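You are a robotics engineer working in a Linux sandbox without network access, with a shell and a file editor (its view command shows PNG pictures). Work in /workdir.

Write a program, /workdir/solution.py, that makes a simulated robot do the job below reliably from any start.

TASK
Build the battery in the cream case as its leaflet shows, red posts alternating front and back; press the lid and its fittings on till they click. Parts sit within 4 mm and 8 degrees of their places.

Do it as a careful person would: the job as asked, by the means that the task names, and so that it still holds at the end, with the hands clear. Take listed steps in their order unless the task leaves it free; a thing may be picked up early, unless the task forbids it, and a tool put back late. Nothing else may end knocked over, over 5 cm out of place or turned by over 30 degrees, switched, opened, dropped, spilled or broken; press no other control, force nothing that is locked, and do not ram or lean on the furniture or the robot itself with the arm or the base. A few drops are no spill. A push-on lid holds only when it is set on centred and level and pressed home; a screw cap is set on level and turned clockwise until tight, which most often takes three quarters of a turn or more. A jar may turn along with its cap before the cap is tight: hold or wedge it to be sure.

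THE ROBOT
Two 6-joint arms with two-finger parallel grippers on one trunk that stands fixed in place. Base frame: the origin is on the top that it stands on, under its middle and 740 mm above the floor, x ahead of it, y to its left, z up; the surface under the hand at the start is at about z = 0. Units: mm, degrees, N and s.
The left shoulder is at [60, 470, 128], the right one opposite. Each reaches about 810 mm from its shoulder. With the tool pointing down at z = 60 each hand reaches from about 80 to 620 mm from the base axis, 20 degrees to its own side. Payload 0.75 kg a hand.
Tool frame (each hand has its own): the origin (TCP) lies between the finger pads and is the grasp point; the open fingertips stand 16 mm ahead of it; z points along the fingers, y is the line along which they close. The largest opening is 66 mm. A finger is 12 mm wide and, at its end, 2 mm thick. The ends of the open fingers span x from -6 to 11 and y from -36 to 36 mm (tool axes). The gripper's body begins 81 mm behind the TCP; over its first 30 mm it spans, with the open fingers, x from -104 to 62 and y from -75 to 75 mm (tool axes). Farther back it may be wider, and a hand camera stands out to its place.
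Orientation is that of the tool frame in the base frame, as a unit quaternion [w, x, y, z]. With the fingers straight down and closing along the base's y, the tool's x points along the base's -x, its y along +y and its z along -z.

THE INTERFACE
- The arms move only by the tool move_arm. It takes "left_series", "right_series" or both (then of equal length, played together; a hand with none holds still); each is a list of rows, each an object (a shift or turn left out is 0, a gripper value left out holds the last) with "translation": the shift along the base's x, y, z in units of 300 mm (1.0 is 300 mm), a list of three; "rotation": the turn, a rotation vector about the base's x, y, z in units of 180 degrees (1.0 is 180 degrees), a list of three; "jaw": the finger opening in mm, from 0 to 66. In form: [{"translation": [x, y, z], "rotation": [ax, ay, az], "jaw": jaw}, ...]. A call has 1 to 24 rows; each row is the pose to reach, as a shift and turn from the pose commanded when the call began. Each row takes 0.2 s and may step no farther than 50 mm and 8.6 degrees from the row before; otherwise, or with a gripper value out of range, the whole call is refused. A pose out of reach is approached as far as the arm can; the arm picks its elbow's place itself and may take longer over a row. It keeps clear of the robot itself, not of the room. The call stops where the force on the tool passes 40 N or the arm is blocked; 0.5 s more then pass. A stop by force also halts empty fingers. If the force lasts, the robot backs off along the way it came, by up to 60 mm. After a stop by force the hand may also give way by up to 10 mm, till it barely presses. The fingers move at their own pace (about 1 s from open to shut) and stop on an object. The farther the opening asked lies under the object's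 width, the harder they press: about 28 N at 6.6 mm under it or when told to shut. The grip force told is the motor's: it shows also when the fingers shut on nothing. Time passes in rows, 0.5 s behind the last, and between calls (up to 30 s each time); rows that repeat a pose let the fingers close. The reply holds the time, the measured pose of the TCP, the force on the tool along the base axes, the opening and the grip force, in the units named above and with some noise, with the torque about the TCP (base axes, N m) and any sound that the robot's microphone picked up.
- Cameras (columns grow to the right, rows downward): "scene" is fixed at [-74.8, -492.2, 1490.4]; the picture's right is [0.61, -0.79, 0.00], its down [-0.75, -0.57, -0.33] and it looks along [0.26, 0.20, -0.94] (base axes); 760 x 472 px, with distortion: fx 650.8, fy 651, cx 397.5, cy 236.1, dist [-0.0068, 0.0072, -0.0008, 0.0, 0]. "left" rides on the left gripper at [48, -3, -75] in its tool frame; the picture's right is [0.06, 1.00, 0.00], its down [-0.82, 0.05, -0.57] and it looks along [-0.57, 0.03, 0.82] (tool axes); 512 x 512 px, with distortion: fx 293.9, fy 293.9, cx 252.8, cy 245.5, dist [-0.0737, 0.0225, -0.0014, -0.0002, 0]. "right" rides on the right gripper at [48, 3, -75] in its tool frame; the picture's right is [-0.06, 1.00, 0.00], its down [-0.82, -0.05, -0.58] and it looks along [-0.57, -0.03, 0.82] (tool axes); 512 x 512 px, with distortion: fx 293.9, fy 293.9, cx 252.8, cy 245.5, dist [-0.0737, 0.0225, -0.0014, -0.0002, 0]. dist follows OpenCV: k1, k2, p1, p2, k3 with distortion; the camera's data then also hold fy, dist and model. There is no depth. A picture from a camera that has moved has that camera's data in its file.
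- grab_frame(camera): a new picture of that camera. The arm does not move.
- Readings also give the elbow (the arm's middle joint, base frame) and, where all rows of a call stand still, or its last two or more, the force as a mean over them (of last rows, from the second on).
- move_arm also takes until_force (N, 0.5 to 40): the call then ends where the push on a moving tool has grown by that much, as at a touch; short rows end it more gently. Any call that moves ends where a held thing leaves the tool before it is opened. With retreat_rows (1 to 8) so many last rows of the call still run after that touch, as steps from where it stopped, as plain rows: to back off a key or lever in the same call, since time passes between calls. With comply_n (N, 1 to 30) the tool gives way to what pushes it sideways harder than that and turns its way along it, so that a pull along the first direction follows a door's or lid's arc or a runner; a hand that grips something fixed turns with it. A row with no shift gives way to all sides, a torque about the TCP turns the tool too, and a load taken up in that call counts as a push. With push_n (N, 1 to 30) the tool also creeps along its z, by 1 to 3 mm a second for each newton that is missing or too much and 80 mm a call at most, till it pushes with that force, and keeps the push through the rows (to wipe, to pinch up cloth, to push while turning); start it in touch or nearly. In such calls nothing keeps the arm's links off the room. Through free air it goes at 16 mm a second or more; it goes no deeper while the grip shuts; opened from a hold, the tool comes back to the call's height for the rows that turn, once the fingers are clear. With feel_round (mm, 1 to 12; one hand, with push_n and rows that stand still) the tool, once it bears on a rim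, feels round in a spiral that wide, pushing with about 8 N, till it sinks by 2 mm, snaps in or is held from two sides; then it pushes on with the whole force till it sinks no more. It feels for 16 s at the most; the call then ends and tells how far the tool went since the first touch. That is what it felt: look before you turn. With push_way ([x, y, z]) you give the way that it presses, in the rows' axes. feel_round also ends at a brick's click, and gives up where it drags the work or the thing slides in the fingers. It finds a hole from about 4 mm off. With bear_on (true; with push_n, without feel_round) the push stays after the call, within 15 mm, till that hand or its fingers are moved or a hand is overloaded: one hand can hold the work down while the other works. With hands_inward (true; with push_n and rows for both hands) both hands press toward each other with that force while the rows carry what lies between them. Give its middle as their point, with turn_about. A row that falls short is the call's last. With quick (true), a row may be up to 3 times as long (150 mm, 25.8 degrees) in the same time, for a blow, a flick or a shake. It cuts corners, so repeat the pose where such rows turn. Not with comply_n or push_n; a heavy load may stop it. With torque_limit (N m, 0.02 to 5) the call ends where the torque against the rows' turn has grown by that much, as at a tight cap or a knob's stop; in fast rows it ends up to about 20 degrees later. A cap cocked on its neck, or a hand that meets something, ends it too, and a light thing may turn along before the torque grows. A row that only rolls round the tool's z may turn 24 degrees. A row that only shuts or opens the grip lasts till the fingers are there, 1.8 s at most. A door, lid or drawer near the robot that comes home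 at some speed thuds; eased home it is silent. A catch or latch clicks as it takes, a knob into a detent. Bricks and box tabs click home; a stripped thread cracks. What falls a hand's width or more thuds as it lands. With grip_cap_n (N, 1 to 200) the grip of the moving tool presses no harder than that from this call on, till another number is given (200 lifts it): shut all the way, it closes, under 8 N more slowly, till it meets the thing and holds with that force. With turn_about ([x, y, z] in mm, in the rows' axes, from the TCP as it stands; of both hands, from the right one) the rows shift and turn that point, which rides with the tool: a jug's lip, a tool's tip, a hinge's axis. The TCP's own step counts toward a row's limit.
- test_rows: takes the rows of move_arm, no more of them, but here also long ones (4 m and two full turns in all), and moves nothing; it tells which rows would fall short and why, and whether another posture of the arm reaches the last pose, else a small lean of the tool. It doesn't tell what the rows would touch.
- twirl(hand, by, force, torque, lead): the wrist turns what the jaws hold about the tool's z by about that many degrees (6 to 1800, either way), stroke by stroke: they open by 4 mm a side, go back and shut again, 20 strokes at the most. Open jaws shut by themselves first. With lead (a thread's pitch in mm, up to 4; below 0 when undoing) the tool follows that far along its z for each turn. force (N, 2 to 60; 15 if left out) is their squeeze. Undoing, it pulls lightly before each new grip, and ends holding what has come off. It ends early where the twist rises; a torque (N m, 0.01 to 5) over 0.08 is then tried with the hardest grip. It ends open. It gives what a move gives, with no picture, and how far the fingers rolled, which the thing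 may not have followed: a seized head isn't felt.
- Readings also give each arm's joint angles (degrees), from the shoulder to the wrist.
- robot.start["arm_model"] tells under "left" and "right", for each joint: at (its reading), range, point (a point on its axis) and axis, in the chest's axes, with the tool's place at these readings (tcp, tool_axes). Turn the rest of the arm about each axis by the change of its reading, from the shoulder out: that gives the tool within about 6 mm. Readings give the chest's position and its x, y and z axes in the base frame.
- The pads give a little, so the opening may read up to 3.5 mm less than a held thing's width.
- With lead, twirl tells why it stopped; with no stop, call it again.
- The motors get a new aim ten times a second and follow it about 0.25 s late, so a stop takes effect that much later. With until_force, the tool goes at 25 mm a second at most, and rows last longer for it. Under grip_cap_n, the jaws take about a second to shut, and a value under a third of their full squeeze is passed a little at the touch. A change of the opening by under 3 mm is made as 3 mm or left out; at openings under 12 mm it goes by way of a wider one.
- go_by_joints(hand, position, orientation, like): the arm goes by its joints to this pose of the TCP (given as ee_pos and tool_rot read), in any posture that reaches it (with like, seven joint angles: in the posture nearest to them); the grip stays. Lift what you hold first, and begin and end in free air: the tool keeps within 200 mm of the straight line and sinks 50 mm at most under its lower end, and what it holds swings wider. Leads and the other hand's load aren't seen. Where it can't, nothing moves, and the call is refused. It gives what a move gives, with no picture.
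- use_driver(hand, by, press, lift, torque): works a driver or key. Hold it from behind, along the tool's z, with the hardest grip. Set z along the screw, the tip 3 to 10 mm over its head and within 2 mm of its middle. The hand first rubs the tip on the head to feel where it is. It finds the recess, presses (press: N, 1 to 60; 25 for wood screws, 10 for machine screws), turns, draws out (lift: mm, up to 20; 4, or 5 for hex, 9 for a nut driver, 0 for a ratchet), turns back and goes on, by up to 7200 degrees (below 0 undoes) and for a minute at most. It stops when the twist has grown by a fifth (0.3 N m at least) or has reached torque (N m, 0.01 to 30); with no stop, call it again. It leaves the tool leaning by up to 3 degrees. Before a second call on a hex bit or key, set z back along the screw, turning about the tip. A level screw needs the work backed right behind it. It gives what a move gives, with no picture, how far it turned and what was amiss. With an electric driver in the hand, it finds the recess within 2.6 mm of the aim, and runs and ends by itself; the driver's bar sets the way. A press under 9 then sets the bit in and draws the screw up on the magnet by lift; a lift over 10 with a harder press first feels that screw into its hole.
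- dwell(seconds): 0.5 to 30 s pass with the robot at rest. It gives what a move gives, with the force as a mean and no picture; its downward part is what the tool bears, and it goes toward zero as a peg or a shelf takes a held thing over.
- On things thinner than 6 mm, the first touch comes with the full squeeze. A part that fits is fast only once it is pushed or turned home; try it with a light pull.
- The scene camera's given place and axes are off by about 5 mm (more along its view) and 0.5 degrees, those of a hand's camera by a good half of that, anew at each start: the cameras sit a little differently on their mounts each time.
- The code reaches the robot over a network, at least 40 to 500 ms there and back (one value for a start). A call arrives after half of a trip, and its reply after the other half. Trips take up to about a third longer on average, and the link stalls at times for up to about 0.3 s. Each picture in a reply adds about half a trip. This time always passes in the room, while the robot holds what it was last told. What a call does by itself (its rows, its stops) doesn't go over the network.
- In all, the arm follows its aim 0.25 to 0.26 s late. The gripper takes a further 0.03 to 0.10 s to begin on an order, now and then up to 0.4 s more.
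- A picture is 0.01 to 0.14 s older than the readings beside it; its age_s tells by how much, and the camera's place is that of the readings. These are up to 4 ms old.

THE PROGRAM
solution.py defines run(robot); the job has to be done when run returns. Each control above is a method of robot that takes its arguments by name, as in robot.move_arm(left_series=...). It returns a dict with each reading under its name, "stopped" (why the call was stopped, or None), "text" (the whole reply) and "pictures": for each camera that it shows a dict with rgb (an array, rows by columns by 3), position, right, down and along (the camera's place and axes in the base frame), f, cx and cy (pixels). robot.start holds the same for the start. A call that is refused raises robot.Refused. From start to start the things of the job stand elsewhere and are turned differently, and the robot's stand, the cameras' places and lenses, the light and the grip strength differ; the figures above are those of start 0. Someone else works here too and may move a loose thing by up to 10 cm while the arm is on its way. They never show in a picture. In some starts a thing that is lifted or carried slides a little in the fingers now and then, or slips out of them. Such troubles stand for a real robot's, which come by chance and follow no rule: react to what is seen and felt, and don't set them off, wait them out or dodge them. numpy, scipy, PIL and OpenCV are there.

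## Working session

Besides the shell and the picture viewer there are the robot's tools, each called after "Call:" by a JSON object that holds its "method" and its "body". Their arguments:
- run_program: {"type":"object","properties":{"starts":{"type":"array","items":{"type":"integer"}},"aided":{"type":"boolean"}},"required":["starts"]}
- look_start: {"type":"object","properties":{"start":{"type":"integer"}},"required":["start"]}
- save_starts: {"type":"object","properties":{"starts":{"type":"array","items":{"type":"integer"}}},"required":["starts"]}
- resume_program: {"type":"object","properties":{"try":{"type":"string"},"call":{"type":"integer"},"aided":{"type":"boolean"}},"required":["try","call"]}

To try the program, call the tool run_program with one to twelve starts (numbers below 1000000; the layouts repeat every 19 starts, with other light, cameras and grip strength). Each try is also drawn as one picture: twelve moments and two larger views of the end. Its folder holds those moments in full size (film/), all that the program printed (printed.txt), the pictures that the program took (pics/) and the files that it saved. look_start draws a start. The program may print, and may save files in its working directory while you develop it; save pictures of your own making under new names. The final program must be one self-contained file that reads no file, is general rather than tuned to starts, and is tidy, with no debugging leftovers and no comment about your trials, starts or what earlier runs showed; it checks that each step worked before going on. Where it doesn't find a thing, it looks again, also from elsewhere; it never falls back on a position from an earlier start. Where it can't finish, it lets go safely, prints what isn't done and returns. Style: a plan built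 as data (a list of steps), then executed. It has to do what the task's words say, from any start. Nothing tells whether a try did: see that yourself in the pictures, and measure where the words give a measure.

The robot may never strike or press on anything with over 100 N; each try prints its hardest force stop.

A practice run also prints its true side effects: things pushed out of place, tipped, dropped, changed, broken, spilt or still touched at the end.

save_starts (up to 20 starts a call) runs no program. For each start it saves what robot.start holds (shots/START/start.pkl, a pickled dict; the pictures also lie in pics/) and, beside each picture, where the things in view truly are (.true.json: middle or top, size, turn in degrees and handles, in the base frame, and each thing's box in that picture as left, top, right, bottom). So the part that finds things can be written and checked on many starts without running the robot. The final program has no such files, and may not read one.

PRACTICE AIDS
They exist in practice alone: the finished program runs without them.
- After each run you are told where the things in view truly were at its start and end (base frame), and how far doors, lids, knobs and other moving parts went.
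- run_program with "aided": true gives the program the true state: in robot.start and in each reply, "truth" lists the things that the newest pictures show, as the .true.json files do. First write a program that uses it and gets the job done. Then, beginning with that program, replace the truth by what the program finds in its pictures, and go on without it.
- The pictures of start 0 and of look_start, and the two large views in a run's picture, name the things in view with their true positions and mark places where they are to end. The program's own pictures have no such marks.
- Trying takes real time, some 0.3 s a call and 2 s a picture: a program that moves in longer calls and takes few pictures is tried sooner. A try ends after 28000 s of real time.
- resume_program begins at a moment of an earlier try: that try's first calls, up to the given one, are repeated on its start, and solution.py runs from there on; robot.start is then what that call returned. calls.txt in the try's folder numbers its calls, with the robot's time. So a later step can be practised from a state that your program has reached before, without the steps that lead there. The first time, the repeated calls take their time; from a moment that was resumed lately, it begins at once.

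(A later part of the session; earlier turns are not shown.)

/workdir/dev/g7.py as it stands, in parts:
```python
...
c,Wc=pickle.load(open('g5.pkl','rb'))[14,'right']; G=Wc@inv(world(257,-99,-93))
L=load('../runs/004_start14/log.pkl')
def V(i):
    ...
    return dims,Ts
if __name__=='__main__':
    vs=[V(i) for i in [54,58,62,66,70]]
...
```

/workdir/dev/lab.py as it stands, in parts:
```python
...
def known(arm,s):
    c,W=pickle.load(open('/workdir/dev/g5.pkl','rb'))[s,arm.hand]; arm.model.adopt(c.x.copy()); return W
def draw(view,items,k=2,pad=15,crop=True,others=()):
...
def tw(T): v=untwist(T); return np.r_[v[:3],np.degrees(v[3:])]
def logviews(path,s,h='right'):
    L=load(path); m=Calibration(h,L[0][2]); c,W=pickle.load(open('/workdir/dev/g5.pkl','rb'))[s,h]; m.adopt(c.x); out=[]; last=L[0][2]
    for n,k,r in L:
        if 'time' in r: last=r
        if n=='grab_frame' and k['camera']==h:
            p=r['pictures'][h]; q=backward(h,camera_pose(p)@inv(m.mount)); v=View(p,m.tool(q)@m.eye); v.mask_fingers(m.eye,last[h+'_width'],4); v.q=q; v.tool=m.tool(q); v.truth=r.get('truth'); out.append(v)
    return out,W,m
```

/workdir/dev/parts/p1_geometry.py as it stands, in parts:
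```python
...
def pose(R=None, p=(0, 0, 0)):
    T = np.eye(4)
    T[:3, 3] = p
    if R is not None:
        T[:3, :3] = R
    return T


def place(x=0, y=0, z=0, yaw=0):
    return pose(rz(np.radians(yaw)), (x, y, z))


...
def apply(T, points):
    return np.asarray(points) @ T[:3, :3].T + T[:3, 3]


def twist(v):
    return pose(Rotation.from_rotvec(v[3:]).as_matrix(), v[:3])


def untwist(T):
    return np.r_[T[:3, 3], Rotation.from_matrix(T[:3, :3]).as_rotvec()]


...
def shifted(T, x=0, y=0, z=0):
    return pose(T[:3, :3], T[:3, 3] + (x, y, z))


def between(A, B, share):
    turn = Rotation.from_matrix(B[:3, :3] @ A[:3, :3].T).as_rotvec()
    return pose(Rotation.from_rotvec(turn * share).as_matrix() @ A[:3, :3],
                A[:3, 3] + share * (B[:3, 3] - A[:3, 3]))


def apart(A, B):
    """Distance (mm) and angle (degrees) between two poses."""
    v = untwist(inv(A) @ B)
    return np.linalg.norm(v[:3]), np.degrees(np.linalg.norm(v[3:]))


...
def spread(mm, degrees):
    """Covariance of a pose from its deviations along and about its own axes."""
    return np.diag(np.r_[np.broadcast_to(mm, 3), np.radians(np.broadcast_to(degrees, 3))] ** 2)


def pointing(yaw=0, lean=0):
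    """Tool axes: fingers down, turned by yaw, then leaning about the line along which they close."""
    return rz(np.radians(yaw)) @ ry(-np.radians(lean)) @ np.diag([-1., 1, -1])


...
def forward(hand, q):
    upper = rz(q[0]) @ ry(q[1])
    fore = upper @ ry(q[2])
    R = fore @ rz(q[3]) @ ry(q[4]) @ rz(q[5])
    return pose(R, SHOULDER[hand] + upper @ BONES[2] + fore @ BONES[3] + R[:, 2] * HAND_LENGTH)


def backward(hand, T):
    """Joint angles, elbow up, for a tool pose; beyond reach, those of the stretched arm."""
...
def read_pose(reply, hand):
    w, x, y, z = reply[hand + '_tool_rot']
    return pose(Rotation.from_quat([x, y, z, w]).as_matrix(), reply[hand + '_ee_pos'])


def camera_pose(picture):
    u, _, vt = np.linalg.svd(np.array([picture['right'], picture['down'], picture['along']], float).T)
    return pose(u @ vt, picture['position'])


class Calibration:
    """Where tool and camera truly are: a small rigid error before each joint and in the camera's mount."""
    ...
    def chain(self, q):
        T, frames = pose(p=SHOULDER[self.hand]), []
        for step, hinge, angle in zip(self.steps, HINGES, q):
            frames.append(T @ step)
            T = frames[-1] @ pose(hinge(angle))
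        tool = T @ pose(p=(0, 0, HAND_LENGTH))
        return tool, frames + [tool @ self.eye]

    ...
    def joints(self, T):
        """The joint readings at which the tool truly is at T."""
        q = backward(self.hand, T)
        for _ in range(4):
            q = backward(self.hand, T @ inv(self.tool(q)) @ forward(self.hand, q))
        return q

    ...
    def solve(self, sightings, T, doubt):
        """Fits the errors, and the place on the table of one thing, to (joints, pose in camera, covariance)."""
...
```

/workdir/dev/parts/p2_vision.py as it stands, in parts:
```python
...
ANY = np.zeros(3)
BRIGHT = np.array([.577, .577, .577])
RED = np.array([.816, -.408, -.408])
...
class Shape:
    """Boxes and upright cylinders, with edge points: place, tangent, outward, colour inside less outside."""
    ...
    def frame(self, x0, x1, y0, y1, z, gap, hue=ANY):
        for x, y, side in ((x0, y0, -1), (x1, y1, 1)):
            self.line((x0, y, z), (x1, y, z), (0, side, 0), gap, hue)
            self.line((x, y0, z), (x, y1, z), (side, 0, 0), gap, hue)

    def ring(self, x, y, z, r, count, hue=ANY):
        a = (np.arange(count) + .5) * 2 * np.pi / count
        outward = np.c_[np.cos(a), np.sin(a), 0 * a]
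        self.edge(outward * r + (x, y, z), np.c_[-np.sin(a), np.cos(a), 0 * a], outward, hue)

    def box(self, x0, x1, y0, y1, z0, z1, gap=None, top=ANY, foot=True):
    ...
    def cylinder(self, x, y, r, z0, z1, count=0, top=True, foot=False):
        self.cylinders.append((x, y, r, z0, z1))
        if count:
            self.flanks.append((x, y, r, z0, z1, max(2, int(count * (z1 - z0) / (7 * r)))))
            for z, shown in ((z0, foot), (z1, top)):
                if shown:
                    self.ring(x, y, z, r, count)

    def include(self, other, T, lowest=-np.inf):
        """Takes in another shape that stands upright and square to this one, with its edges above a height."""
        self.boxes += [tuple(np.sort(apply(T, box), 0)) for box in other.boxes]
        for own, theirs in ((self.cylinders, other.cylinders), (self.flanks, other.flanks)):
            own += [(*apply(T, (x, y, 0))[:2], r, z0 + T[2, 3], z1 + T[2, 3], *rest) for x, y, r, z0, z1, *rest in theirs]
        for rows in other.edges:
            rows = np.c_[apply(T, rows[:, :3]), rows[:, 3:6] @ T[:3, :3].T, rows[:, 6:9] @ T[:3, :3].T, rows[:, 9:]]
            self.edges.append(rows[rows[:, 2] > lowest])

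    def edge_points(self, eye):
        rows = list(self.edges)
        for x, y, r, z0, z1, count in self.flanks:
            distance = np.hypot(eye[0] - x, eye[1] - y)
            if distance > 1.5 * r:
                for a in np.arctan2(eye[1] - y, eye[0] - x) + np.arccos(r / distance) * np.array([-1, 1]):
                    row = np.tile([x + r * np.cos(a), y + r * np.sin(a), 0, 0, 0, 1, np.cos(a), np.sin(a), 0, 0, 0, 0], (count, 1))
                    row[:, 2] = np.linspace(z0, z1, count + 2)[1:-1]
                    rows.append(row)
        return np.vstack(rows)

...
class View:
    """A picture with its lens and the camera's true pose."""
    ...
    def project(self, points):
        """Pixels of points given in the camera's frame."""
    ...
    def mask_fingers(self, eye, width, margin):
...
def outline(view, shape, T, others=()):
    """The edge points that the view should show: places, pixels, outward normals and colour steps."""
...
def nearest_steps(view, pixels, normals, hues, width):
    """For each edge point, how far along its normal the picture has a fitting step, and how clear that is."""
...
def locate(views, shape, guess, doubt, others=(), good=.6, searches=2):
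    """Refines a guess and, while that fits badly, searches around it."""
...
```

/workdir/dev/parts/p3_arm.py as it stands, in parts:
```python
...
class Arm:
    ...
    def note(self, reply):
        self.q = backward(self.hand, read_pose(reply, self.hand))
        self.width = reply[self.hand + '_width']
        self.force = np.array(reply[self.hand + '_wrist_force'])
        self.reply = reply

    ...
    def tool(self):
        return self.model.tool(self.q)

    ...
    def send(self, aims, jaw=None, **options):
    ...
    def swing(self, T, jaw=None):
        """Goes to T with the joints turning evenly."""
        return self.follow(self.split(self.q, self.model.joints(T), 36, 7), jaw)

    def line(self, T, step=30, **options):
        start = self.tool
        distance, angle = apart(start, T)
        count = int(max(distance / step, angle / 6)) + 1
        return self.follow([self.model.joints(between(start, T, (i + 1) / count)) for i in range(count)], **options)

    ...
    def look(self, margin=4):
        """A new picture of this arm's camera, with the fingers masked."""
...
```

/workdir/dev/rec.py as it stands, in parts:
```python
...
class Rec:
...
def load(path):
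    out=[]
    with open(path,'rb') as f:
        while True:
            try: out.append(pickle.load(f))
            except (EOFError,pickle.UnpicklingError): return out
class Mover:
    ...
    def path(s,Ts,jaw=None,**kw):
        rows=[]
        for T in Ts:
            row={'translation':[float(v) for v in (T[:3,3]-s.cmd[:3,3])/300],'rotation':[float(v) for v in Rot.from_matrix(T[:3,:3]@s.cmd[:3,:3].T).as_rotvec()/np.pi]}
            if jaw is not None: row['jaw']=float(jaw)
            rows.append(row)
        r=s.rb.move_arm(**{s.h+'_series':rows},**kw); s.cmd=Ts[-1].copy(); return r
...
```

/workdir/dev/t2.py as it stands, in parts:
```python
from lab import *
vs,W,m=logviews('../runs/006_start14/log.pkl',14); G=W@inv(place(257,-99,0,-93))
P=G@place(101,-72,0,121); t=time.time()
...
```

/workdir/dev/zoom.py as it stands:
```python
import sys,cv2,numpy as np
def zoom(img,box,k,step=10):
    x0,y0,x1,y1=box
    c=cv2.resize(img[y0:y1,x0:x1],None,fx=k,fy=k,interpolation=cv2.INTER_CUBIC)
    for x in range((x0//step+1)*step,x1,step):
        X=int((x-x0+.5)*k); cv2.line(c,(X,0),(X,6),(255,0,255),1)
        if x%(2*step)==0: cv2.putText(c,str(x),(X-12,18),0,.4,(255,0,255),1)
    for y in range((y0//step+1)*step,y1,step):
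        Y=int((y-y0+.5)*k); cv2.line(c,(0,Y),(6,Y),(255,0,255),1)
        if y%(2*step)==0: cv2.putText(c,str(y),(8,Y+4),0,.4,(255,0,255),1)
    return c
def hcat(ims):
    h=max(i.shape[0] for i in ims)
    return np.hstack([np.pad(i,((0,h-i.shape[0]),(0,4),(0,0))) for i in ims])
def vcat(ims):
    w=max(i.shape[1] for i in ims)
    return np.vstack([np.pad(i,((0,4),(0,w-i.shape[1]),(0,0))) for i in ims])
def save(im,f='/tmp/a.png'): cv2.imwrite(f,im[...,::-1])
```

```bash
cd /workdir/runs/007_start14 && cut -c1-700 printed.txt | head -75
```

```text
{'stopped': None, 'text': "right hand would fall short: row 1, 2, 3 (row 1: the arm would meet the robot's body; short by 109.0 mm and 0.0 degrees; another posture of the arm reaches the last pose)", 'right hand would fall short': "row 1, 2, 3 (row 1: the arm would meet the robot's body; short by 109.0 mm and 0.0 degrees; another posture of the arm reaches the last pose)", 'truth': [{'name': 'empty battery case', 'centre': [257.0, -99.0, 46.0], 'size': [171.0, 82.0, 92.0], 'yaw': -93.0, 'tilt': 0, 'foot_top_z': [0.0, 92.0]}, {'name': 'plate pack', 'centre': [282.0, 201.0, 60.0], 'size': [23.0, 74.0, 104.0], 'yaw': -88.0, 'tilt': 0, 'foot_top_z': [8.0, 112.0]}, {'name': 'plate pack', 'centre'
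pack found 0.68 [-0.07 -0.47  0.25 -0.14 -0.25  0.41]
   at [-0.04 -0.45  1.35  0.02 -0.03 -0.31]
   shut z 103.5 F [0.6 1.4 3.2] w 56.9 []
   held 0.58 [ 1.44 -0.01 -1.07 -0.32 -0.04  0.29]
   see 0.52 0.81 116 [-0.74 -2.92 89.71 -0.58 -0.35  0.31]
   calls 11
   see 0.58 0.8 120 [ 0.53  1.3  94.76  0.94  0.37 -0.07]
   calls 4
   see 0.58 0.81 117 [-0.51  0.15 93.44  0.35  0.69 -0.53]
   in [ 1.72 -1.51 81.8  -0.27 -0.81 -0.6 ]
   entered z 190.1 F [-3.  -7.9 -6.7] w 51.4 []
   in [ 1.72 -1.31 41.27 -0.04 -0.42  0.23]
   down z 149.6 F [ 6.2 15.4 -2. ] w 51.4 []
   in [ 1.26 -1.6   4.77 -0.25  0.08 -0.05]
   down z 113.1 F [1.4 1.3 0.1] w 51.4 []
   in [-0.92 -0.35  1.65  0.06  0.58 -0.17]
   down z 110.1 F [3.3 5.4 8.3] w 51.5 []
   open z 109.8 F [3.5 5.1 6.2] w 60.3 []
  truth [257.0, -99.0, 46.0] -93.0 {('e pack', -70.1, -0.7, 57.0, 0.0, 0, 5.0, 109.0)}
pack found 0.71 [ 0.52 -0.55  0.17 -0.05  0.19 -0.35]
   at [ 0.31 -0.28  2.52  0.01  0.83 -0.04]
   shut z 102.1 F [ -4.1 -15.6  -0.5] w 56.9 []
   held 0.5 [ 1.52  1.4   0.14  1.22 -1.57  0.94]
   see 0.39 0.67 137 [ 1.92  2.97 95.14  0.02  0.75 -0.61]
   calls 11
   see 0.41 0.72 145 [-0.87 -0.28 96.7   0.12 -1.01 -0.71]
   calls 9
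   see 0.44 0.67 137 [ 0.49  0.04 94.64  0.13 -0.6  -1.03]
   in [-0.13  1.11 88.74  0.47 -0.03 -0.96]
   entered z 194.0 F [-2.3 -5.1  1.7] w 56.9 ['stops so far: 1, the hardest at 40 N']
   in [21.03 -1.09 86.23 -1.54 -5.67 -0.92]
   down z 191.3 F [-2.2 -3.2 -1. ] w 56.9 ['stops so far: 2, the hardest at 40 N', 'stopped in row 5 (right hand): the force on the tool passed its limit at 40 N (the readings are from after the stop); the commanded pose is now the measured one']
   in [35.89 -0.18 84.44 -2.01 -9.11 -0.97]
   down z 188.9 F [-0.1 -0.3  2.2] w 56.9 ['stops so far: 3, the hardest at 40 N', 'stopped in row 6 (right hand): the force on the tool passed its limit at 40 N (the readings are from after the stop); the commanded pose is now the measured one']
   in [ 42.55   0.45  74.82  -2.38 -10.31  -0.16]
   down z 178.9 F [ 0.4 -0.3 -3.2] w 37.1 ['stops so far: 4, the hardest at 40 N', 'stopped in row 7 (right hand): the force on the tool passed its limit at 40 N (the readings are from after the stop); the commanded pose is now the measured one']
   open z 179.2 F [ 2.5  4.4 -1.2] w 45.6 ['stops so far: 4, the hardest at 40 N']
  truth [254.0, -107.0, 46.0] -93.0 {('e pack', -71.2, 1.3, 124.0, 180.0, 60, 88.0, 160.0), ('e pack', -70.2, 1.3, 57.0, 0.0, 0, 5.0, 109.0)}
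link found 0.8 [ 1.03  0.11  0.06 -0.04 -0.07  0.01]
   at [-0.73  0.37  0.42 -0.86 -0.2  -0.08]
   shut z 16.5 F [-1.9 -2.1 21.5] w 16.1 ['stops so far: 4, the hardest at 40 N']
   held 0.68 [ 0.39  0.44 -0.01  1.   -0.6  -0.16]
   see 0.76 0.24 188 [-4.52  3.79 41.62  0.6   3.5   0.03]
   calls 11
   see 0.82 0.27 201 [-5.43  3.96 41.29  1.9   5.42 -0.64]
   calls 11
   see 0.75 0.28 190 [-3.18  3.63 39.03  0.3   1.36  0.82]
   in [-5.13  3.68 39.86  0.43  1.6   0.98]
   entered z 149.2 F [4.6 8.1 6.6] w 16.0 ['stops so far: 12, the hardest at 49 N', 'stopped in row 2 (right hand): the force on the tool passed its limit at 40 N (the readings are from after the stop); the commanded pose is now the measured one']
   in [-5.83  3.85 39.13  1.86  4.07  0.34]
   down z 148.3 F [ 0.9  1.5 34.5] w 16.0 ['stops so far: 12, the hardest at 49 N']
   in [-6.05  4.12 39.08  2.18  4.73  0.13]
   down z 148.2 F [-3.7 -9.6 33.6] w 16.0 ['stops so far: 12, the hardest at 49 N']
   open z 148.9 F [-0.4 -1.5  4.3] w 20.2 ['stops so far: 13, the hardest at 49 N', 'stopped in row 1 (right hand): the force on the tool passed its limit at 43 N (the readings are from after the stop); the commanded pose is now the measured one']
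  truth [258.0, -104.0, 46.0] -92.0 {('l link', -60.0, 26.9, 136.0, -3.0, 14, 125.0, 146.0)}
pillar found 0.63 [ 0.58  0.48 -0.11  0.06  0.    0.  ]
   at [0.46 1.11 1.27 0.02 0.01 0.14]
   shut z 35.3 F [ 1.3 -0.9  1.5] w 14.5 ['stops so far: 13, the hardest at 49 N']
   held 0.66 [-0.56 -0.39  0.67  1.12 -0.76 -0.  ]
   see 0.18 0.25 157 [-5.89 -0.12 26.14  0.32 -1.99 -0.15]
   calls 11
   see 0.44 0.12 141 [ 0.09  1.93 20.9   0.28  0.39  0.06]
   calls 10
   see 0.4 0.16 142 [-0.15  1.31 22.1   0.16  0.18  0.62]
   in [-0.58  1.99 10.72 -0.28 -1.06  0.66]
   entered z 137.1 F [-3.2 -9.8 -2.8] w 14.5 ['stops so far: 13, the hardest at 49 N']
   in [-0.58  2.05  7.98  0.16  0.26 -0.49]
   down z 134.3 F [5.3 7.9 5. ] w 14.5 ['stops so far: 13, the hardest at 49 N']
   in [-0.87  2.    7.59  0.31  0.91 -0.56]
   down z 133.9 F [ 1.2  0.6 16.6] w 14.5 ['stops so far: 13, the hardest at 49 N']
   open z 124.9 F [1.1 0.5 2.3] w 23.5 ['stops so far: 13, the hardest at 49 N']
  truth [257.0, -111.0, 46.0] -90.0 {('pillar', -72.0, -21.0, 113.0, -84.0, 0, 93.0, 133.0)}
```

```bash
cd /workdir/dev && cat > f3.py <<'E'
from lab import *
L=load(sys.argv[1]+'/log.pkl'); h='right'; a,b=int(sys.argv[2]),int(sys.argv[3])
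cmd=read_pose(L[0][2],h); qp=backward(h,cmd); cp=qp
for i,(n,k,r) in enumerate(L):
    if n=='move_arm' and h+'_series' in k:
        w=k[h+'_series'][-1]; cmd=pose(Rotation.from_rotvec(np.array(w['rotation'])*np.pi).as_matrix()@cmd[:3,:3],cmd[:3,3]+np.array(w['translation'])*300)
        if r['stopped']: cmd=read_pose(r,h)
        q=backward(h,read_pose(r,h)); qc=backward(h,cmd)
        if a<=i<b: print(i,len(k[h+'_series']),'daim',np.degrees(qc-cp),'dq',np.degrees(q-qp),'lag',np.degrees(q-qc))
        qp=q; cp=qc
    elif n=='grab_frame' and k['camera']==h:
        q=backward(h,camera_pose(r['pictures'][h])@inv(Calibration(h,L[0][2]).mount))
        if a<=i<b: print(i,'pic',' '*42,'dq',np.degrees(q-qp))
        qp=q
E
python f3.py ../runs/007_start14 22 56
```

```text
22 1 daim [ 0.   -0.    0.27 -0.17 -0.17  0.04] dq [-0.04  0.04  0.24 -0.01 -0.02 -0.05] lag [-0.17  0.48  0.75  0.84 -0.25 -0.32]
23 1 daim [ 0.3   0.01 -0.8  -0.02 -0.02 -0.05] dq [-0.   -0.03 -0.36 -0.14  0.07  0.08] lag [-0.48  0.44  1.19  0.72 -0.16 -0.19]
24 1 daim [ 0.25 -0.01  0.7  -0.13  0.07  0.08] dq [ 0.32 -0.04  0.26  0.04 -0.12  0.07] lag [-0.4   0.41  0.75  0.89 -0.35 -0.2 ]
25 1 daim [-0.35 -0.    0.19  0.04 -0.12  0.07] dq [ 0.04  0.08  0.   -0.16  0.12  0.02] lag [-0.01  0.49  0.57  0.69 -0.11 -0.25]
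26 1 daim [-0.17  0.   -0.   -0.16  0.12  0.02] dq [-0.07 -0.05  0.12 -0.   -0.07  0.17] lag [ 0.09  0.44  0.68  0.86 -0.3  -0.1 ]
27 1 daim [ 0.    0.01 -0.82 -0.   -0.06  0.17] dq [-0.09 -0.07 -0.06 -0.15  0.07  0.14] lag [ 0.    0.35  1.45  0.7  -0.16 -0.13]
28 pic                                            dq [ 0.02  0.11 -0.24 -0.03  0.16 -0.01]
29 1 daim [ 0.    0.   -0.01  0.76  0.24  0.14] dq [-0.07 -0.03  0.07  0.65 -0.09  0.18] lag [-0.05  0.43  1.28  0.56 -0.34 -0.1 ]
30 1 daim [-0.3   0.   -0.01 -0.17 -0.09  0.18] dq [-0.37 -0.06  0.1   0.01 -0.03  0.04] lag [-0.12  0.37  1.39  0.74 -0.28 -0.23]
31 1 daim [ 0.25  0.   -0.22  0.   -0.03  0.04] dq [-0.05  0.11 -0.4   0.07 -0.12 -0.04] lag [-0.42  0.48  1.21  0.81 -0.37 -0.32]
32 1 daim [ 0.26 -0.01  0.99  0.08 -0.12 -0.04] dq [ 0.22 -0.17  0.68 -0.02 -0.25  0.03] lag [-0.47  0.32  0.9   0.71 -0.5  -0.24]
33 pic                                            dq [ 0.05  0.15 -0.2  -0.02  0.16  0.02]
34 2 daim [-0.    1.41  0.03 -0.03 -0.06  0.06] dq [0.06 1.25 0.22 0.04 0.15 0.14] lag [-0.35  0.3   0.89  0.77 -0.12 -0.14]
35 4 daim [-0.28 -2.12  8.57 -0.01 -8.48 -0.69] dq [ 0.03 -0.53  8.6  -0.08 -8.52 -0.77] lag [-0.04  1.89  0.93  0.7  -0.15 -0.22]
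36 4 daim [ 0.    2.46  6.26  0.23 -7.31  0.62] dq [-0.19  0.65  5.97  0.38 -7.01  0.07] lag [-0.23  0.09  0.63  0.85  0.15 -0.77]
37 1 daim [ 0.28  0.24  0.78 -0.34 -1.01  0.01] dq [ 0.03  0.01  0.6  -0.12 -1.18  0.17] lag [-0.48 -0.14  0.45  1.07 -0.02 -0.61]
38 pic                                            dq [ 0.02  0.02 -0.05 -0.02  0.03 -0.08]
39 2 daim [0. 0. 0. 0. 0. 0.] dq [-0.21 -0.    0.08 -0.33 -0.3   0.04] lag [-0.67 -0.13  0.48  0.72 -0.28 -0.66]
40 2 daim [ 0.   -2.98 -5.02 -0.    5.33 -0.06] dq [ 0.27 -1.73 -4.14 -0.12  5.14  0.29] lag [-0.41  1.13  1.35  0.6  -0.47 -0.31]
41 3 daim [ -0.     1.19 -14.04   0.01  13.55  -0.43] dq [  0.05  -0.48 -13.96  -0.01  13.56   0.02] lag [-0.36 -0.55  1.44  0.58 -0.45  0.14]
43 pic                                            dq [ 0.06  0.04 -0.1   0.02  0.09 -0.01]
44 4 daim [ 12.75  13.18 -19.17   0.58   8.75   4.85] dq [ 12.89  12.8  -18.19   0.62   8.16   4.16] lag [-0.15 -0.87  2.31  0.64 -0.95 -0.56]
45 3 daim [ -0.53  16.63 -18.81  -0.38   2.08   0.46] dq [ -0.42  15.01 -15.47  -0.46   0.6    0.62] lag [-0.05 -2.49  5.64  0.56 -2.42 -0.4 ]
46 pic                                            dq [ 0.02  0.44 -0.98 -0.01  0.51  0.07]
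47 1 daim [ 0.48 -4.35  9.32  0.24 -5.71  0.02] dq [ 0.11 -1.14  5.94  0.18 -4.25  0.4 ] lag [-0.4   1.17  1.28  0.49 -0.45  0.05]
48 1 daim [-0.    0.01 -0.02 -0.17 -0.81  0.26] dq [ 0.   -0.25  0.51  0.13 -0.89 -0.  ] lag [-0.4   0.91  1.81  0.8  -0.53 -0.21]
49 1 daim [ 0.   -1.    1.33  0.13  0.09 -0.  ] dq [-0.   -1.72  2.72  0.03 -1.16  0.02] lag [-0.4   0.19  3.19  0.69 -1.79 -0.18]
50 1 daim [ 0.    0.04 -0.45  0.02 -0.18  0.03] dq [ 0.01 -0.19 -0.67 -0.06  0.35  0.11] lag [-0.39 -0.03  2.97  0.61 -1.26 -0.09]
51 2 daim [-0.    0.92  0.07 -0.05  0.19  0.11] dq [ 0.05  0.22 -0.21 -0.1   0.05  0.04] lag [-0.34 -0.73  2.68  0.56 -1.39 -0.16]
52 1 daim [-0.    0.41  0.   -0.1   0.05  0.03] dq [-0.06  0.21 -0.26  0.03  0.31 -0.05] lag [-0.4  -0.94  2.42  0.69 -1.13 -0.24]
53 1 daim [-0.    0.43 -0.01  0.03  0.23 -0.05] dq [ 0.06 -0.35  1.4  -0.14 -0.83 -0.01] lag [-0.33 -1.72  3.83  0.52 -2.19 -0.2 ]
54 1 daim [ 0.    0.03 -0.54 -0.14 -0.18 -0.01] dq [-0.06  0.82 -1.5   0.13  0.87  0.  ] lag [-0.39 -0.93  2.87  0.79 -1.13 -0.19]
55 2 daim [ 0.07 -2.16  6.34 -0.01 -4.97 -0.69] dq [ 0.23 -0.75  6.16 -0.16 -5.19 -0.21] lag [-0.23  0.48  2.69  0.64 -1.36  0.29]
```

```bash
cd /workdir && cat > solution.py <<'E'
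import sys; sys.path.insert(0,'/workdir/dev')
from lab import *
def run(robot):
    rb=Rec(robot); A=Arm(rb,'right')
    T=pose(pointing(60),[257,-80,200]); A.note(rb.go_by_joints(hand='right',position=T[:3,3].tolist(),orientation=Rotation.from_matrix(T[:3,:3]).as_quat()[[3,0,1,2]].tolist())); A.aim=backward('right',T)
    for d,n in ((1,14),(-1,18),(1,18),(-1,8),(1,8),(-1,5),(1,5)):
        for i in range(n):
            A.send([A.aim+np.radians(d*np.array([.05,.12,.1,.07,.07,.07]))]); A.look()
    for i in range(4): A.note(rb.dwell(seconds=3)); A.look()
    A.swing(pose(pointing(0),[200,-470,200])); A.line(pose(pointing(180-10),[175,-470,30])); print(A.reply['text']); print(A.tool[:3,3])
    A.line(shifted(A.tool,z=150)); print(A.reply['text']); print(A.tool[:3,3])
E
```

```text
(no output)
```

Call:
{"method": "run_program", "body": {"starts": [9], "aided": true}}

```text
start 9: the program ran to its end; ended at 139 s after 166 calls; force stops 0; side effects: none; picture: runs/008_start9/film.png
truly, at the start (base frame, mm): empty battery case middle [273.0, -110.0, 46.0], turned -90.0 degrees; plate pack middle [106.0, 186.0, 52.0], turned -139.0 degrees; plate pack middle [181.0, 112.0, 56.0], turned 102.0 degrees; plate pack middle [232.0, 242.0, 52.0], turned -80.0 degrees; plate pack middle [396.0, 249.0, 56.0], turned -179.0 degrees; plate pack middle [453.0, 170.0, 52.0], turned -174.0 degrees; plate pack middle [175.0, -56.0, 52.0], turned -47.0 degrees; cell link middle [371.0, -309.0, 5.0], turned -118.0 degrees; cell link middle [259.0, -420.0, 5.0], turned -89.0 degrees; cell link middle [449.0, -393.0, 5.0], turned 8.0 degrees; cell link middle [231.0, -516.0, 5.0], turned 41.0 degrees; terminal pillar middle [449.0, -327.0, 20.0],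 turned 87.0 degrees; terminal pillar middle [200.0, -351.0, 20.0], turned 155.0 degrees; blue battery lid middle [411.0, -115.0, 20.0], turned 85.0 degrees; yellow vent strip middle [283.0, -267.0, 10.0], turned -136.0 degrees; yellow vent strip middle [156.0, -266.0, 10.0], turned -97.0 degrees
truly, at the end (base frame, mm): empty battery case middle [273.0, -110.0, 46.0], turned -90.0 degrees; plate pack middle [106.0, 186.0, 52.0], turned -139.0 degrees; plate pack middle [181.0, 112.0, 56.0], turned 102.0 degrees; plate pack middle [232.0, 242.0, 52.0], turned -80.0 degrees; plate pack middle [396.0, 249.0, 56.0], turned -179.0 degrees; plate pack middle [453.0, 170.0, 52.0], turned -174.0 degrees; plate pack middle [175.0, -56.0, 52.0], turned -47.0 degrees; cell link middle [371.0, -309.0, 5.0], turned -118.0 degrees; cell link middle [259.0, -420.0, 5.0], turned -89.0 degrees; cell link middle [449.0, -393.0, 5.0], turned 8.0 degrees; cell link middle [175.0, -405.0, 5.0], turned 32.0 degrees; cell link middle [231.0, -516.0, 5.0], turned 41.0 degrees; terminal pillar middle [449.0, -327.0, 20.0], turned 87.0 degrees; terminal pillar middle [200.0, -351.0, 20.0], turned 155.0 degrees; blue battery lid middle [411.0, -115.0, 20.0], turned 85.0 degrees; yellow vent strip middle [283.0, -267.0, 10.0], turned -136.0 degrees
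time: 136.7
left_ee_pos: [396.4, 471.4, 282.8]
left_tool_rot: [-0.008, -0.001, 1.0, 0.001]
left_wrist_force: [-2.4, -0.4, -3.0]
left_moment: [0.03, -0.26, 0.02]
left_width: 66.1
left_gripper_force: 0.1
left_joint angles: [-0.2, -2.9, 0.0, 83.0, -0.1, 100.9, -0.1]
left_elbow: [104.0, 470.0, 431.2]
right_ee_pos: [185.0, -471.7, 103.8]
right_tool_rot: [0.003, 0.745, -0.667, 0.001]
right_wrist_force: [3.6, -0.1, 3.0]
right_moment: [0.07, 0.27, -0.07]
right_width: 66.1
right_gripper_force: 0.0
right_joint angles: [-0.1, -43.3, 0.0, 149.5, -0.4, 73.9, -96.4]
right_elbow: [-103.1, -470.0, 387.1]
right hand out of reach, approached as far as the arm can: row 1 (row 1: the arm would meet the robot's body; short by 8.0 mm and 7.0 degrees)
right joints allow a turn about the tool's z of: [270.0, -70.0]
chest position: [0.0, -0.3, 127.9]
chest axes: [[1.0, 0.0, 0.0], [0.0, 1.0, 0.0], [0.0, 0.0, 1.0]]
[ 185.  -471.7  103.8]
time: 138.6
left_ee_pos: [396.4, 471.4, 282.8]
left_tool_rot: [-0.008, -0.001, 1.0, 0.001]
left_wrist_force: [-2.8, -0.7, -2.7]
left_moment: [0.05, -0.25, 0.03]
left_width: 66.1
left_gripper_force: 0.1
left_joint angles: [-0.2, -2.9, 0.0, 83.0, -0.1, 100.9, -0.1]
left_elbow: [104.0, 470.0, 431.2]
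right_ee_pos: [185.2, -471.4, 252.8]
right_tool_rot: [0.0, 0.748, -0.664, 0.004]
right_wrist_force: [-2.9, -0.1, -3.8]
right_moment: [-0.11, -0.23, -0.08]
right_width: 66.1
right_gripper_force: 0.0
right_joint angles: [-0.2, -44.5, 0.0, 121.3, -0.3, 103.0, -97.1]
right_elbow: [-108.0, -469.0, 384.0]
right joints allow a turn about the tool's z of: [270.0, -70.0]
chest position: [0.0, -0.3, 127.9]
chest axes: [[1.0, 0.0, 0.0], [0.0, 1.0, 0.0], [0.0, 0.0, 1.0]]
[ 185.2 -471.4  252.8]
```

```bash
cd /workdir/dev && cat > f4.py <<'E'
from lab import *
L=load('../runs/008_start9/log.pkl'); h='right'; m=Calibration(h,L[0][2]); R=[]
cmd=pose(pointing(60),[257,-80,200])
for i,(n,k,r) in enumerate(L):
    if n=='move_arm':
        w=k[h+'_series'][-1]; cmd=pose(Rotation.from_rotvec(np.array(w['rotation'])*np.pi).as_matrix()@cmd[:3,:3],cmd[:3,3]+np.array(w['translation'])*300)
    if n=='grab_frame':
        rd=L[i-1][2]; Tc=camera_pose(r['pictures'][h])@inv(m.mount); Tr=read_pose(rd,h)
        R.append(np.r_[np.degrees([backward(h,cmd),backward(h,Tc),backward(h,Tr)]),[np.delete(rd['right_joint angles'],2)],[tw(inv(Tc)@Tr)]])
R=np.array(R)
print('pose-cam',(R[:,2]-R[:,1]).mean(0),(R[:,2]-R[:,1]).std(0)); print('joint-cam',(R[:,3]-R[:,1]).mean(0),(R[:,3]-R[:,1]).std(0).round(3)*10); print('tw',R[:,4].mean(0),R[:,4].std(0)); print(R[-5:,1]-R[-5,1])
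im=np.full((800,1500,3),255,np.uint8)
for j in range(6):
    ox,oy=250+500*(j%3),200+400*(j//3); k=[450,190,220,320,320,320][j]
    x=R[:,0,j]-R[:,0,j].mean(); y=R[:,1,j]-R[:,1,j].mean()
    for t in np.arange(-1,1.01,.25): cv2.line(im,(int(ox+t*k),oy-4),(int(ox+t*k),oy+4),(0,0,0)); cv2.line(im,(ox-4,int(oy+t*k*.8)),(ox+4,int(oy+t*k*.8)),(0,0,0))
    P=np.c_[ox+x*k,oy-y*k*.8].astype(np.int32); cv2.polylines(im,[P],False,(0,0,255))
    for p in P: cv2.circle(im,tuple(map(int,p)),2,(255,0,0),-1)
    cv2.putText(im,f'j{j+1} lag={(R[:,3,j]-R[:,0,j]).mean():.2f}',(ox-230,oy-170),0,.6,(0,0,0))
save(im)
E
python f4.py
```

```text
pose-cam [-0.04 -0.02 -0.    0.16  0.01 -0.04] [0.03 0.04 0.07 0.05 0.06 0.06]
joint-cam [-0.05  0.   -0.01  0.16  0.05 -0.09] [0.31 0.4  0.57 0.28 0.49 0.35]
tw [ 0.05  0.22 -0.15 -0.16 -0.    0.  ] [0.2  0.17 0.26 0.05 0.06 0.05]
[[ 0.    0.    0.    0.    0.    0.  ]
 [ 0.    0.01 -0.01  0.06  0.01  0.  ]
 [ 0.    0.01 -0.01  0.06  0.01  0.  ]
 [ 0.    0.01 -0.01  0.06  0.01  0.  ]
 [ 0.    0.01 -0.01  0.06  0.01  0.  ]]
```

View /tmp/a.png

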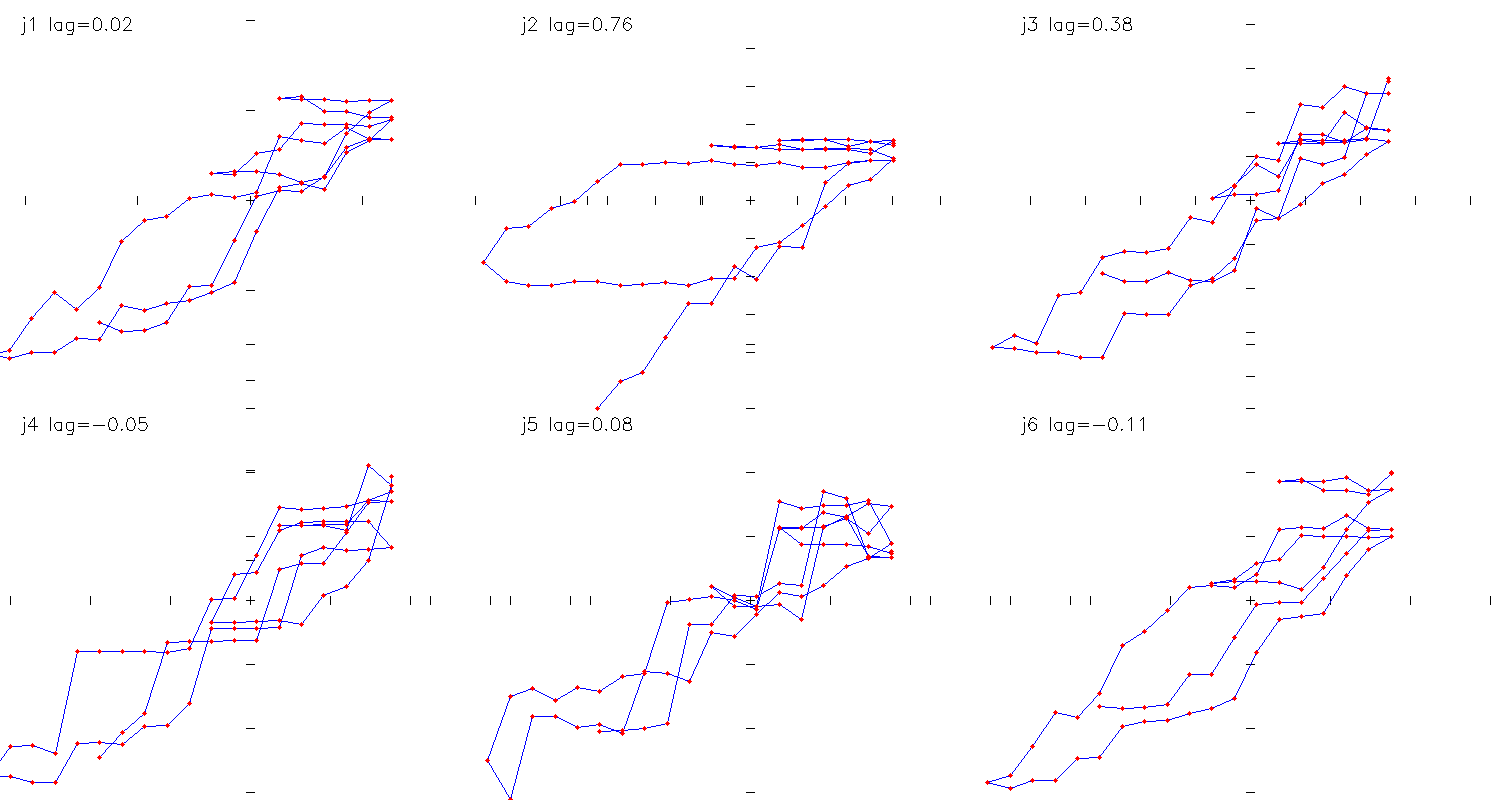

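```bash
cd /workdir
cd dev/parts && cat > p3_arm.py <<'E'


# ---------------------------------------------------------------- moving an arm

class Trouble(Exception):
    """A step did not go as meant."""


class Arm:
    """One arm, moved between true poses. Its aim leads the joints by their sag and their friction."""

    def __init__(self, robot, hand):
        self.robot, self.hand = robot, hand
        self.model = Calibration(hand, robot.start)
        self.trim = np.zeros(6)
        self.note(robot.start)
        self.aim = self.q

    def note(self, reply):
        self.reply = reply
        self.q = backward(self.hand, read_pose(reply, self.hand))
        self.width = reply[self.hand + '_width']

    @property
    def tool(self):
        return self.model.tool(self.q)

    def anchor(self, T):
        """Goes to a pose by the robot's own planner, after which the commanded pose is known."""
        turn = Rotation.from_matrix(T[:3, :3]).as_quat()[[3, 0, 1, 2]]
        self.note(self.robot.go_by_joints(hand=self.hand, position=T[:3, 3].tolist(), orientation=turn.tolist()))
        self.aim = backward(self.hand, T)

    def play(self, q):
        """Middle and half width of the band in which each joint comes to rest beside its aim."""
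        lever = abs(np.sin(q[1] + .2) + np.sin(q[1] + q[2]))
        return (np.radians([0, .1 + .58 * lever, .45, 0, 0, 0]) + self.trim,
                np.radians([.14, .2 + .3 * lever, .4, .17, .22, .25]))

    def rows(self, aims):
        origin = forward(self.hand, self.aim)
        return [{'translation': ((T[:3, 3] - origin[:3, 3]) / 300).tolist(),
                 'rotation': (Rotation.from_matrix(T[:3, :3] @ origin[:3, :3].T).as_rotvec() / np.pi).tolist()}
                for T in (forward(self.hand, aim) for aim in aims)]

    def send(self, aims, jaw=None, **options):
        """One call. False where it was stopped or fell short; the aim then is where the arm stands."""
        rows = self.rows(aims)
        if jaw is not None:
            rows = [dict(row, jaw=float(np.clip(jaw, 0, 66))) for row in rows]
        self.note(self.robot.move_arm(**{self.hand + '_series': rows}, **options))
        done = not self.reply['stopped'] and 'out of reach' not in self.reply['text']
        self.aim = aims[-1] if done else self.q
        return done

    def allows(self, path):
        """Whether the robot would follow these joint angles without meeting itself."""
        picks = np.unique(np.linspace(0, len(path) - 1, 24).round().astype(int))
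        try:
            reply = self.robot.test_rows(**{self.hand + '_series': self.rows([path[i] for i in picks])})
        except self.robot.Refused:
            return True
        return 'would fall short' not in reply['text']

    def split(self, a, b, mm=36, degrees=7.):
        """Even steps from one set of joint angles to another, none too long for a row."""
        count = 1
        while True:
            path = [a + (b - a) * i / count for i in range(count + 1)]
            poses = [forward(self.hand, q) for q in path]
            worst = np.max([np.divide(apart(A, B), (mm, degrees)) for A, B in zip(poses, poses[1:])])
            worst = max(worst, np.degrees(abs(b - a)).max() / count / 12)
            if worst <= 1:
                return path[1:]
            count = int(count * worst) + 1

    def straight(self, A, B, step=30):
        distance, angle = apart(A, B)
        count = int(max(distance / step, angle / 6)) + 1
        return [self.model.joints(between(A, B, (i + 1) / count)) for i in range(count)]

    def follow(self, path, jaw=None, free=True, **options):
        """Runs through a list of joint angles. In free air it learns how far the joints now sag."""
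        start = last = self.q
        way, aims = np.zeros(6), [self.aim]
        for q in path:
            moves = abs(q - last) > np.radians(.15)
            way, last = np.where(moves, np.sign(q - last), way), np.where(moves, q, last)
            sag, band = self.play(q)
            aims += self.split(aims[-1], q - sag + way * band, 48, 8.3)
        for first in range(1, len(aims), 24):
            if not self.send(aims[first:first + 24], jaw, **options):
                return False
        if free:
            self.learn(way * ((self.q - start) * way > np.radians(.8)))
        return True

    def learn(self, way):
        sag, band = self.play(self.q)
        lag = self.q - self.aim - sag
        self.trim = self.trim + np.where(way != 0, .7 * (lag + way * band), lag - lag.clip(-band, band))

    def line(self, T, step=30, **options):
        return self.follow(self.straight(self.tool, T, step), **options)

    def reaching(self, point, goal):
        """The turn of the first three joints that brings a point riding with the tool to a goal."""
        turn = np.zeros(6)
        for _ in range(2):
            tool, frames = self.model.chain(self.q + turn)
            at = apply(tool, point)
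            J = np.stack([np.cross(F[:3, k], at - F[:3, 3]) for F, k in zip(frames, (2, 1, 1))], 1)
            turn[:3] += np.linalg.solve(J, goal - at)
        return turn

    def radius(self, point):
        return np.hypot(*(apply(self.tool, point) - SHOULDER[self.hand])[:2])

    def nudge(self, turn, free=True):
        """Turns some joints a little, their play taken up first; the others are left without strain."""
        start = self.q
        sag, band = self.play(start)
        pull = self.aim + sag - start
        edge = band * (.8, 1, .6, 1, 1, 1)
        pull = np.where(turn == 0, pull.clip(-.4 * edge, .4 * edge), np.sign(turn) * np.maximum(pull * np.sign(turn), edge))
        done = self.send(self.split(self.aim, start - sag + pull + turn, 8))
        if free and done:
            self.learn(np.zeros(6))
        return done

    def correct(self, T, point, above=0., within=.45, turned=.5):
        """One correction toward a pose, judged at a point that rides with the tool. With above, the point is to
        stay that much higher, where the shoulder alone can lower it. True where none was needed."""
        error = untwist(T @ inv(self.tool))[3:]
        turn = self.reaching(point, apply(T, point))
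        radius = self.radius(point)
        askew = np.degrees(np.linalg.norm((error - rz(self.q[0]) @ (0, turn[1] + turn[2], turn[0]))[:2])) > 2.5 * turned
        if askew:
            turn = self.model.joints(T) - self.q
        else:
            turn[5] = (error[2] - turn[0]) / self.tool[2, 2]
        turn[1] -= above / radius
        turn[abs(turn) < (within / radius, (within + .25 * above) / radius, within / 300, .004, .004, np.radians(turned))] = 0
        if turn.any():
            self.nudge(turn)
        return not turn.any()

    def settle(self, T, point=(0, 0, 0), within=.8, turned=1., rounds=5):
        return any(self.correct(T, point, 0, within, turned) for _ in range(rounds))

    def jaws(self, width):
        self.send([self.aim] * 2, width)
        return self.width

    def look(self, margin=4):
        """A new picture of this arm's camera, with the fingers masked."""
        picture = self.robot.grab_frame(camera=self.hand)['pictures'][self.hand]
        self.q = backward(self.hand, camera_pose(picture) @ inv(self.model.mount))
        view = View(picture, self.tool @ self.model.eye)
        view.mask_fingers(self.model.eye, self.width, margin)
        view.q = self.q
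        return view
E
python - <<'E'
f='/workdir/dev/parts/p2_vision.py'; s=open(f).read()
a=s.index("    def include("); b=s.index("    def edge_points(")
s=s[:a]+'''    def distance(self, points):
        """How far each point lies outside the solids; below 0 within."""
        gaps = []
        if self.boxes:
            B = np.array(self.boxes, float)
            gaps.append(np.maximum(B[:, 0] - points[:, None], points[:, None] - B[:, 1]))
        if self.cylinders:
            C, z = np.array(self.cylinders, float), points[:, 2:]
            side = np.linalg.norm(points[:, None, :2] - C[:, :2], axis=2) - C[:, 2]
            gaps.append(np.stack([side, np.maximum(C[:, 3] - z, z - C[:, 4]), side * 0 - 1e3], 2))
        gaps = np.concatenate(gaps, 1)
        return (np.linalg.norm(gaps.clip(0), axis=2) + gaps.max(2).clip(None, 0)).min(1)

'''+s[b:]
open(f,'w').write(s)
E
cd .. && cat > dims.py <<'E'
from lab import *
def calib(fn,dims,free,obs,widths=(2,2,1.5,1.5,1,1,1,1)):
    # obs: [view,T,doubt]
    dims=dict(dims); nf=len(free); T0=[o[1] for o in obs]
    for width in widths:
        N=nf+6*len(obs); H=np.zeros((N,N)); b=np.zeros(N); sh=fn(**dims); shs=[fn(**{**dims,k:dims[k]+.001}) for k in free]; sc=[]
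        for i,(v,T,dbt) in enumerate(obs):
            P,uv,n,hue=outline(v,sh,T); seen=inv(v.T)@T; eye=inv(seen)[:3,3]; E=sh.edge_points(eye)[:,:3]
            ix=np.array([np.abs(E-p).sum(1).argmin() for p in P])
            J=np.zeros((len(P),N))
            for j,s2 in enumerate(shs):
                E2=s2.edge_points(eye)[:,:3]
                if len(E2)==len(E): J[:,j]=((v.project(apply(seen,E2[ix]))-uv)*n).sum(1)/.001
            sl=np.stack([((v.project(apply(seen,P+.01*a))-uv)*n).sum(1)/.01 for a in np.eye(3)],1); k=slice(nf+6*i,nf+6*i+6); J[:,k]=np.c_[sl,np.cross(P,sl)]
            off,w=nearest_steps(v,uv,n,hue,width); W=w/(1+(off/(.7*width))**2)**2; sc.append((w*(abs(off)<1)).mean())
            H+=J.T@(W[:,None]*J); b+=J.T@(W*off); I=np.linalg.inv(dbt); H[k,k]+=I; b[k]-=I@untwist(inv(T0[i])@T)
        x=np.linalg.solve(H+np.diag([2.]*nf+[0]*(N-nf)),b)
        for j,k in enumerate(free): dims[k]+=x[j]
        for i,o in enumerate(obs): o[1]=o[1]@twist(x[nf+6*i:nf+6*i+6])
    sd=np.sqrt(np.diag(np.linalg.inv(H+np.eye(N)*1e-3)))[:nf]*.4
    print(', '.join('%s=%.2f(%.2f)'%(k,dims[k],s) for k,s in zip(free,sd)),np.round(sc,2)); return dims
def defaults(fn):
    import inspect; return {k:p.default for k,p in inspect.signature(fn).parameters.items()}
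def pk(t=11.3,w=36.25,ph=71,st=10.1,sh=73,py=22,bt=11.5,b0=14.5,b1=29.5,z0=78,z1=83,cr=6.8,c1=88,pr=4,p1=102.5,tr=2.4):
    shape = Shape()
    shape.box(-t, t, -w, w, 0, ph); shape.box(-st, st, -37, 37, 0, sh); shape.frame(-t, t, -w, w, 0, 3.5)
    for side in (-1, 1):
        shape.line((st * side, -14, sh), (st * side, 14, sh), (side, 0, 0), 3, BRIGHT)
        shape.line((t * side, -14, ph), (t * side, 14, ph), (side, 0, 0), 3)
        for x in (-t, t): shape.line((x, w * side, 0), (x, w * side, 70), (x, 36 * side, 0), 6)
        y = side * py; lo,hi=sorted((b0*side,b1*side))
        shape.box(-bt, bt, lo, hi, z0, z1); shape.frame(-bt, bt, lo, hi, z1, 2.7); shape.frame(-bt, bt, lo, hi, z0, 2.7, RED if side < 0 else ANY)
        shape.cylinder(0, y, cr, z1, c1); shape.ring(0, y, c1, cr, 14); shape.cylinder(0, y, pr, c1, p1, 12)
    return shape
if __name__=='__main__':
    vs,W,m=logviews('../runs/006_start14/log.pkl',14); G=W@inv(place(257,-99,0,-93)); P=G@place(101,-72,0,121)
    v4=logviews('../runs/004_start14/log.pkl',14)[0]; obs=[]
    for v in vs[:3]+v4[7:12]:
        f=locate([v],SHAPES['pack'],P,spread((1,1,.5),(.3,.3,1))); obs.append([v,f.T,spread(.4,.2)]); print(round(f.score,2),tw(inv(P)@f.T))
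    d=calib(pk,defaults(pk),[k for k in defaults(pk) if k not in('tr',)],obs)
    save(vcat([hcat([draw(v,[(pk(**d),T)],4) for v,T,_ in obs[1:3]]),hcat([draw(v,[(pk(**d),T)],3) for v,T,_ in obs[4:8]])]))
E
python dims.py
```

```text
0.68 [-0.16 -0.04 -0.02 -0.01 -0.25  0.47]
0.66 [-0.13 -0.31  0.13 -0.09 -0.24  0.43]
0.62 [-0.35 -0.22  0.25 -0.18 -0.23  0.41]
0.65 [-0.26 -0.43  0.07  0.   -0.08  0.14]
0.76 [-0.38 -0.29 -0.11  0.14 -0.1   0.35]
0.69 [-0.29 -0.11  0.17  0.09 -0.04  0.28]
0.74 [-0.8   0.12  0.49  0.06  0.09  0.2 ]
0.78 [-0.26  0.03  0.35  0.18  0.03  0.25]
t=11.56(0.03), w=35.91(0.05), ph=70.03(0.11), st=10.14(0.02), sh=73.04(0.11), py=22.05(0.02), bt=11.54(0.02), b0=15.01(0.03), b1=29.00(0.03), z0=77.65(0.11), z1=82.74(0.10), cr=6.82(0.02), c1=87.62(0.10), pr=4.00(0.01), p1=102.57(0.09) [0.67 0.73 0.68 0.7  0.83 0.64 0.76 0.81]
```

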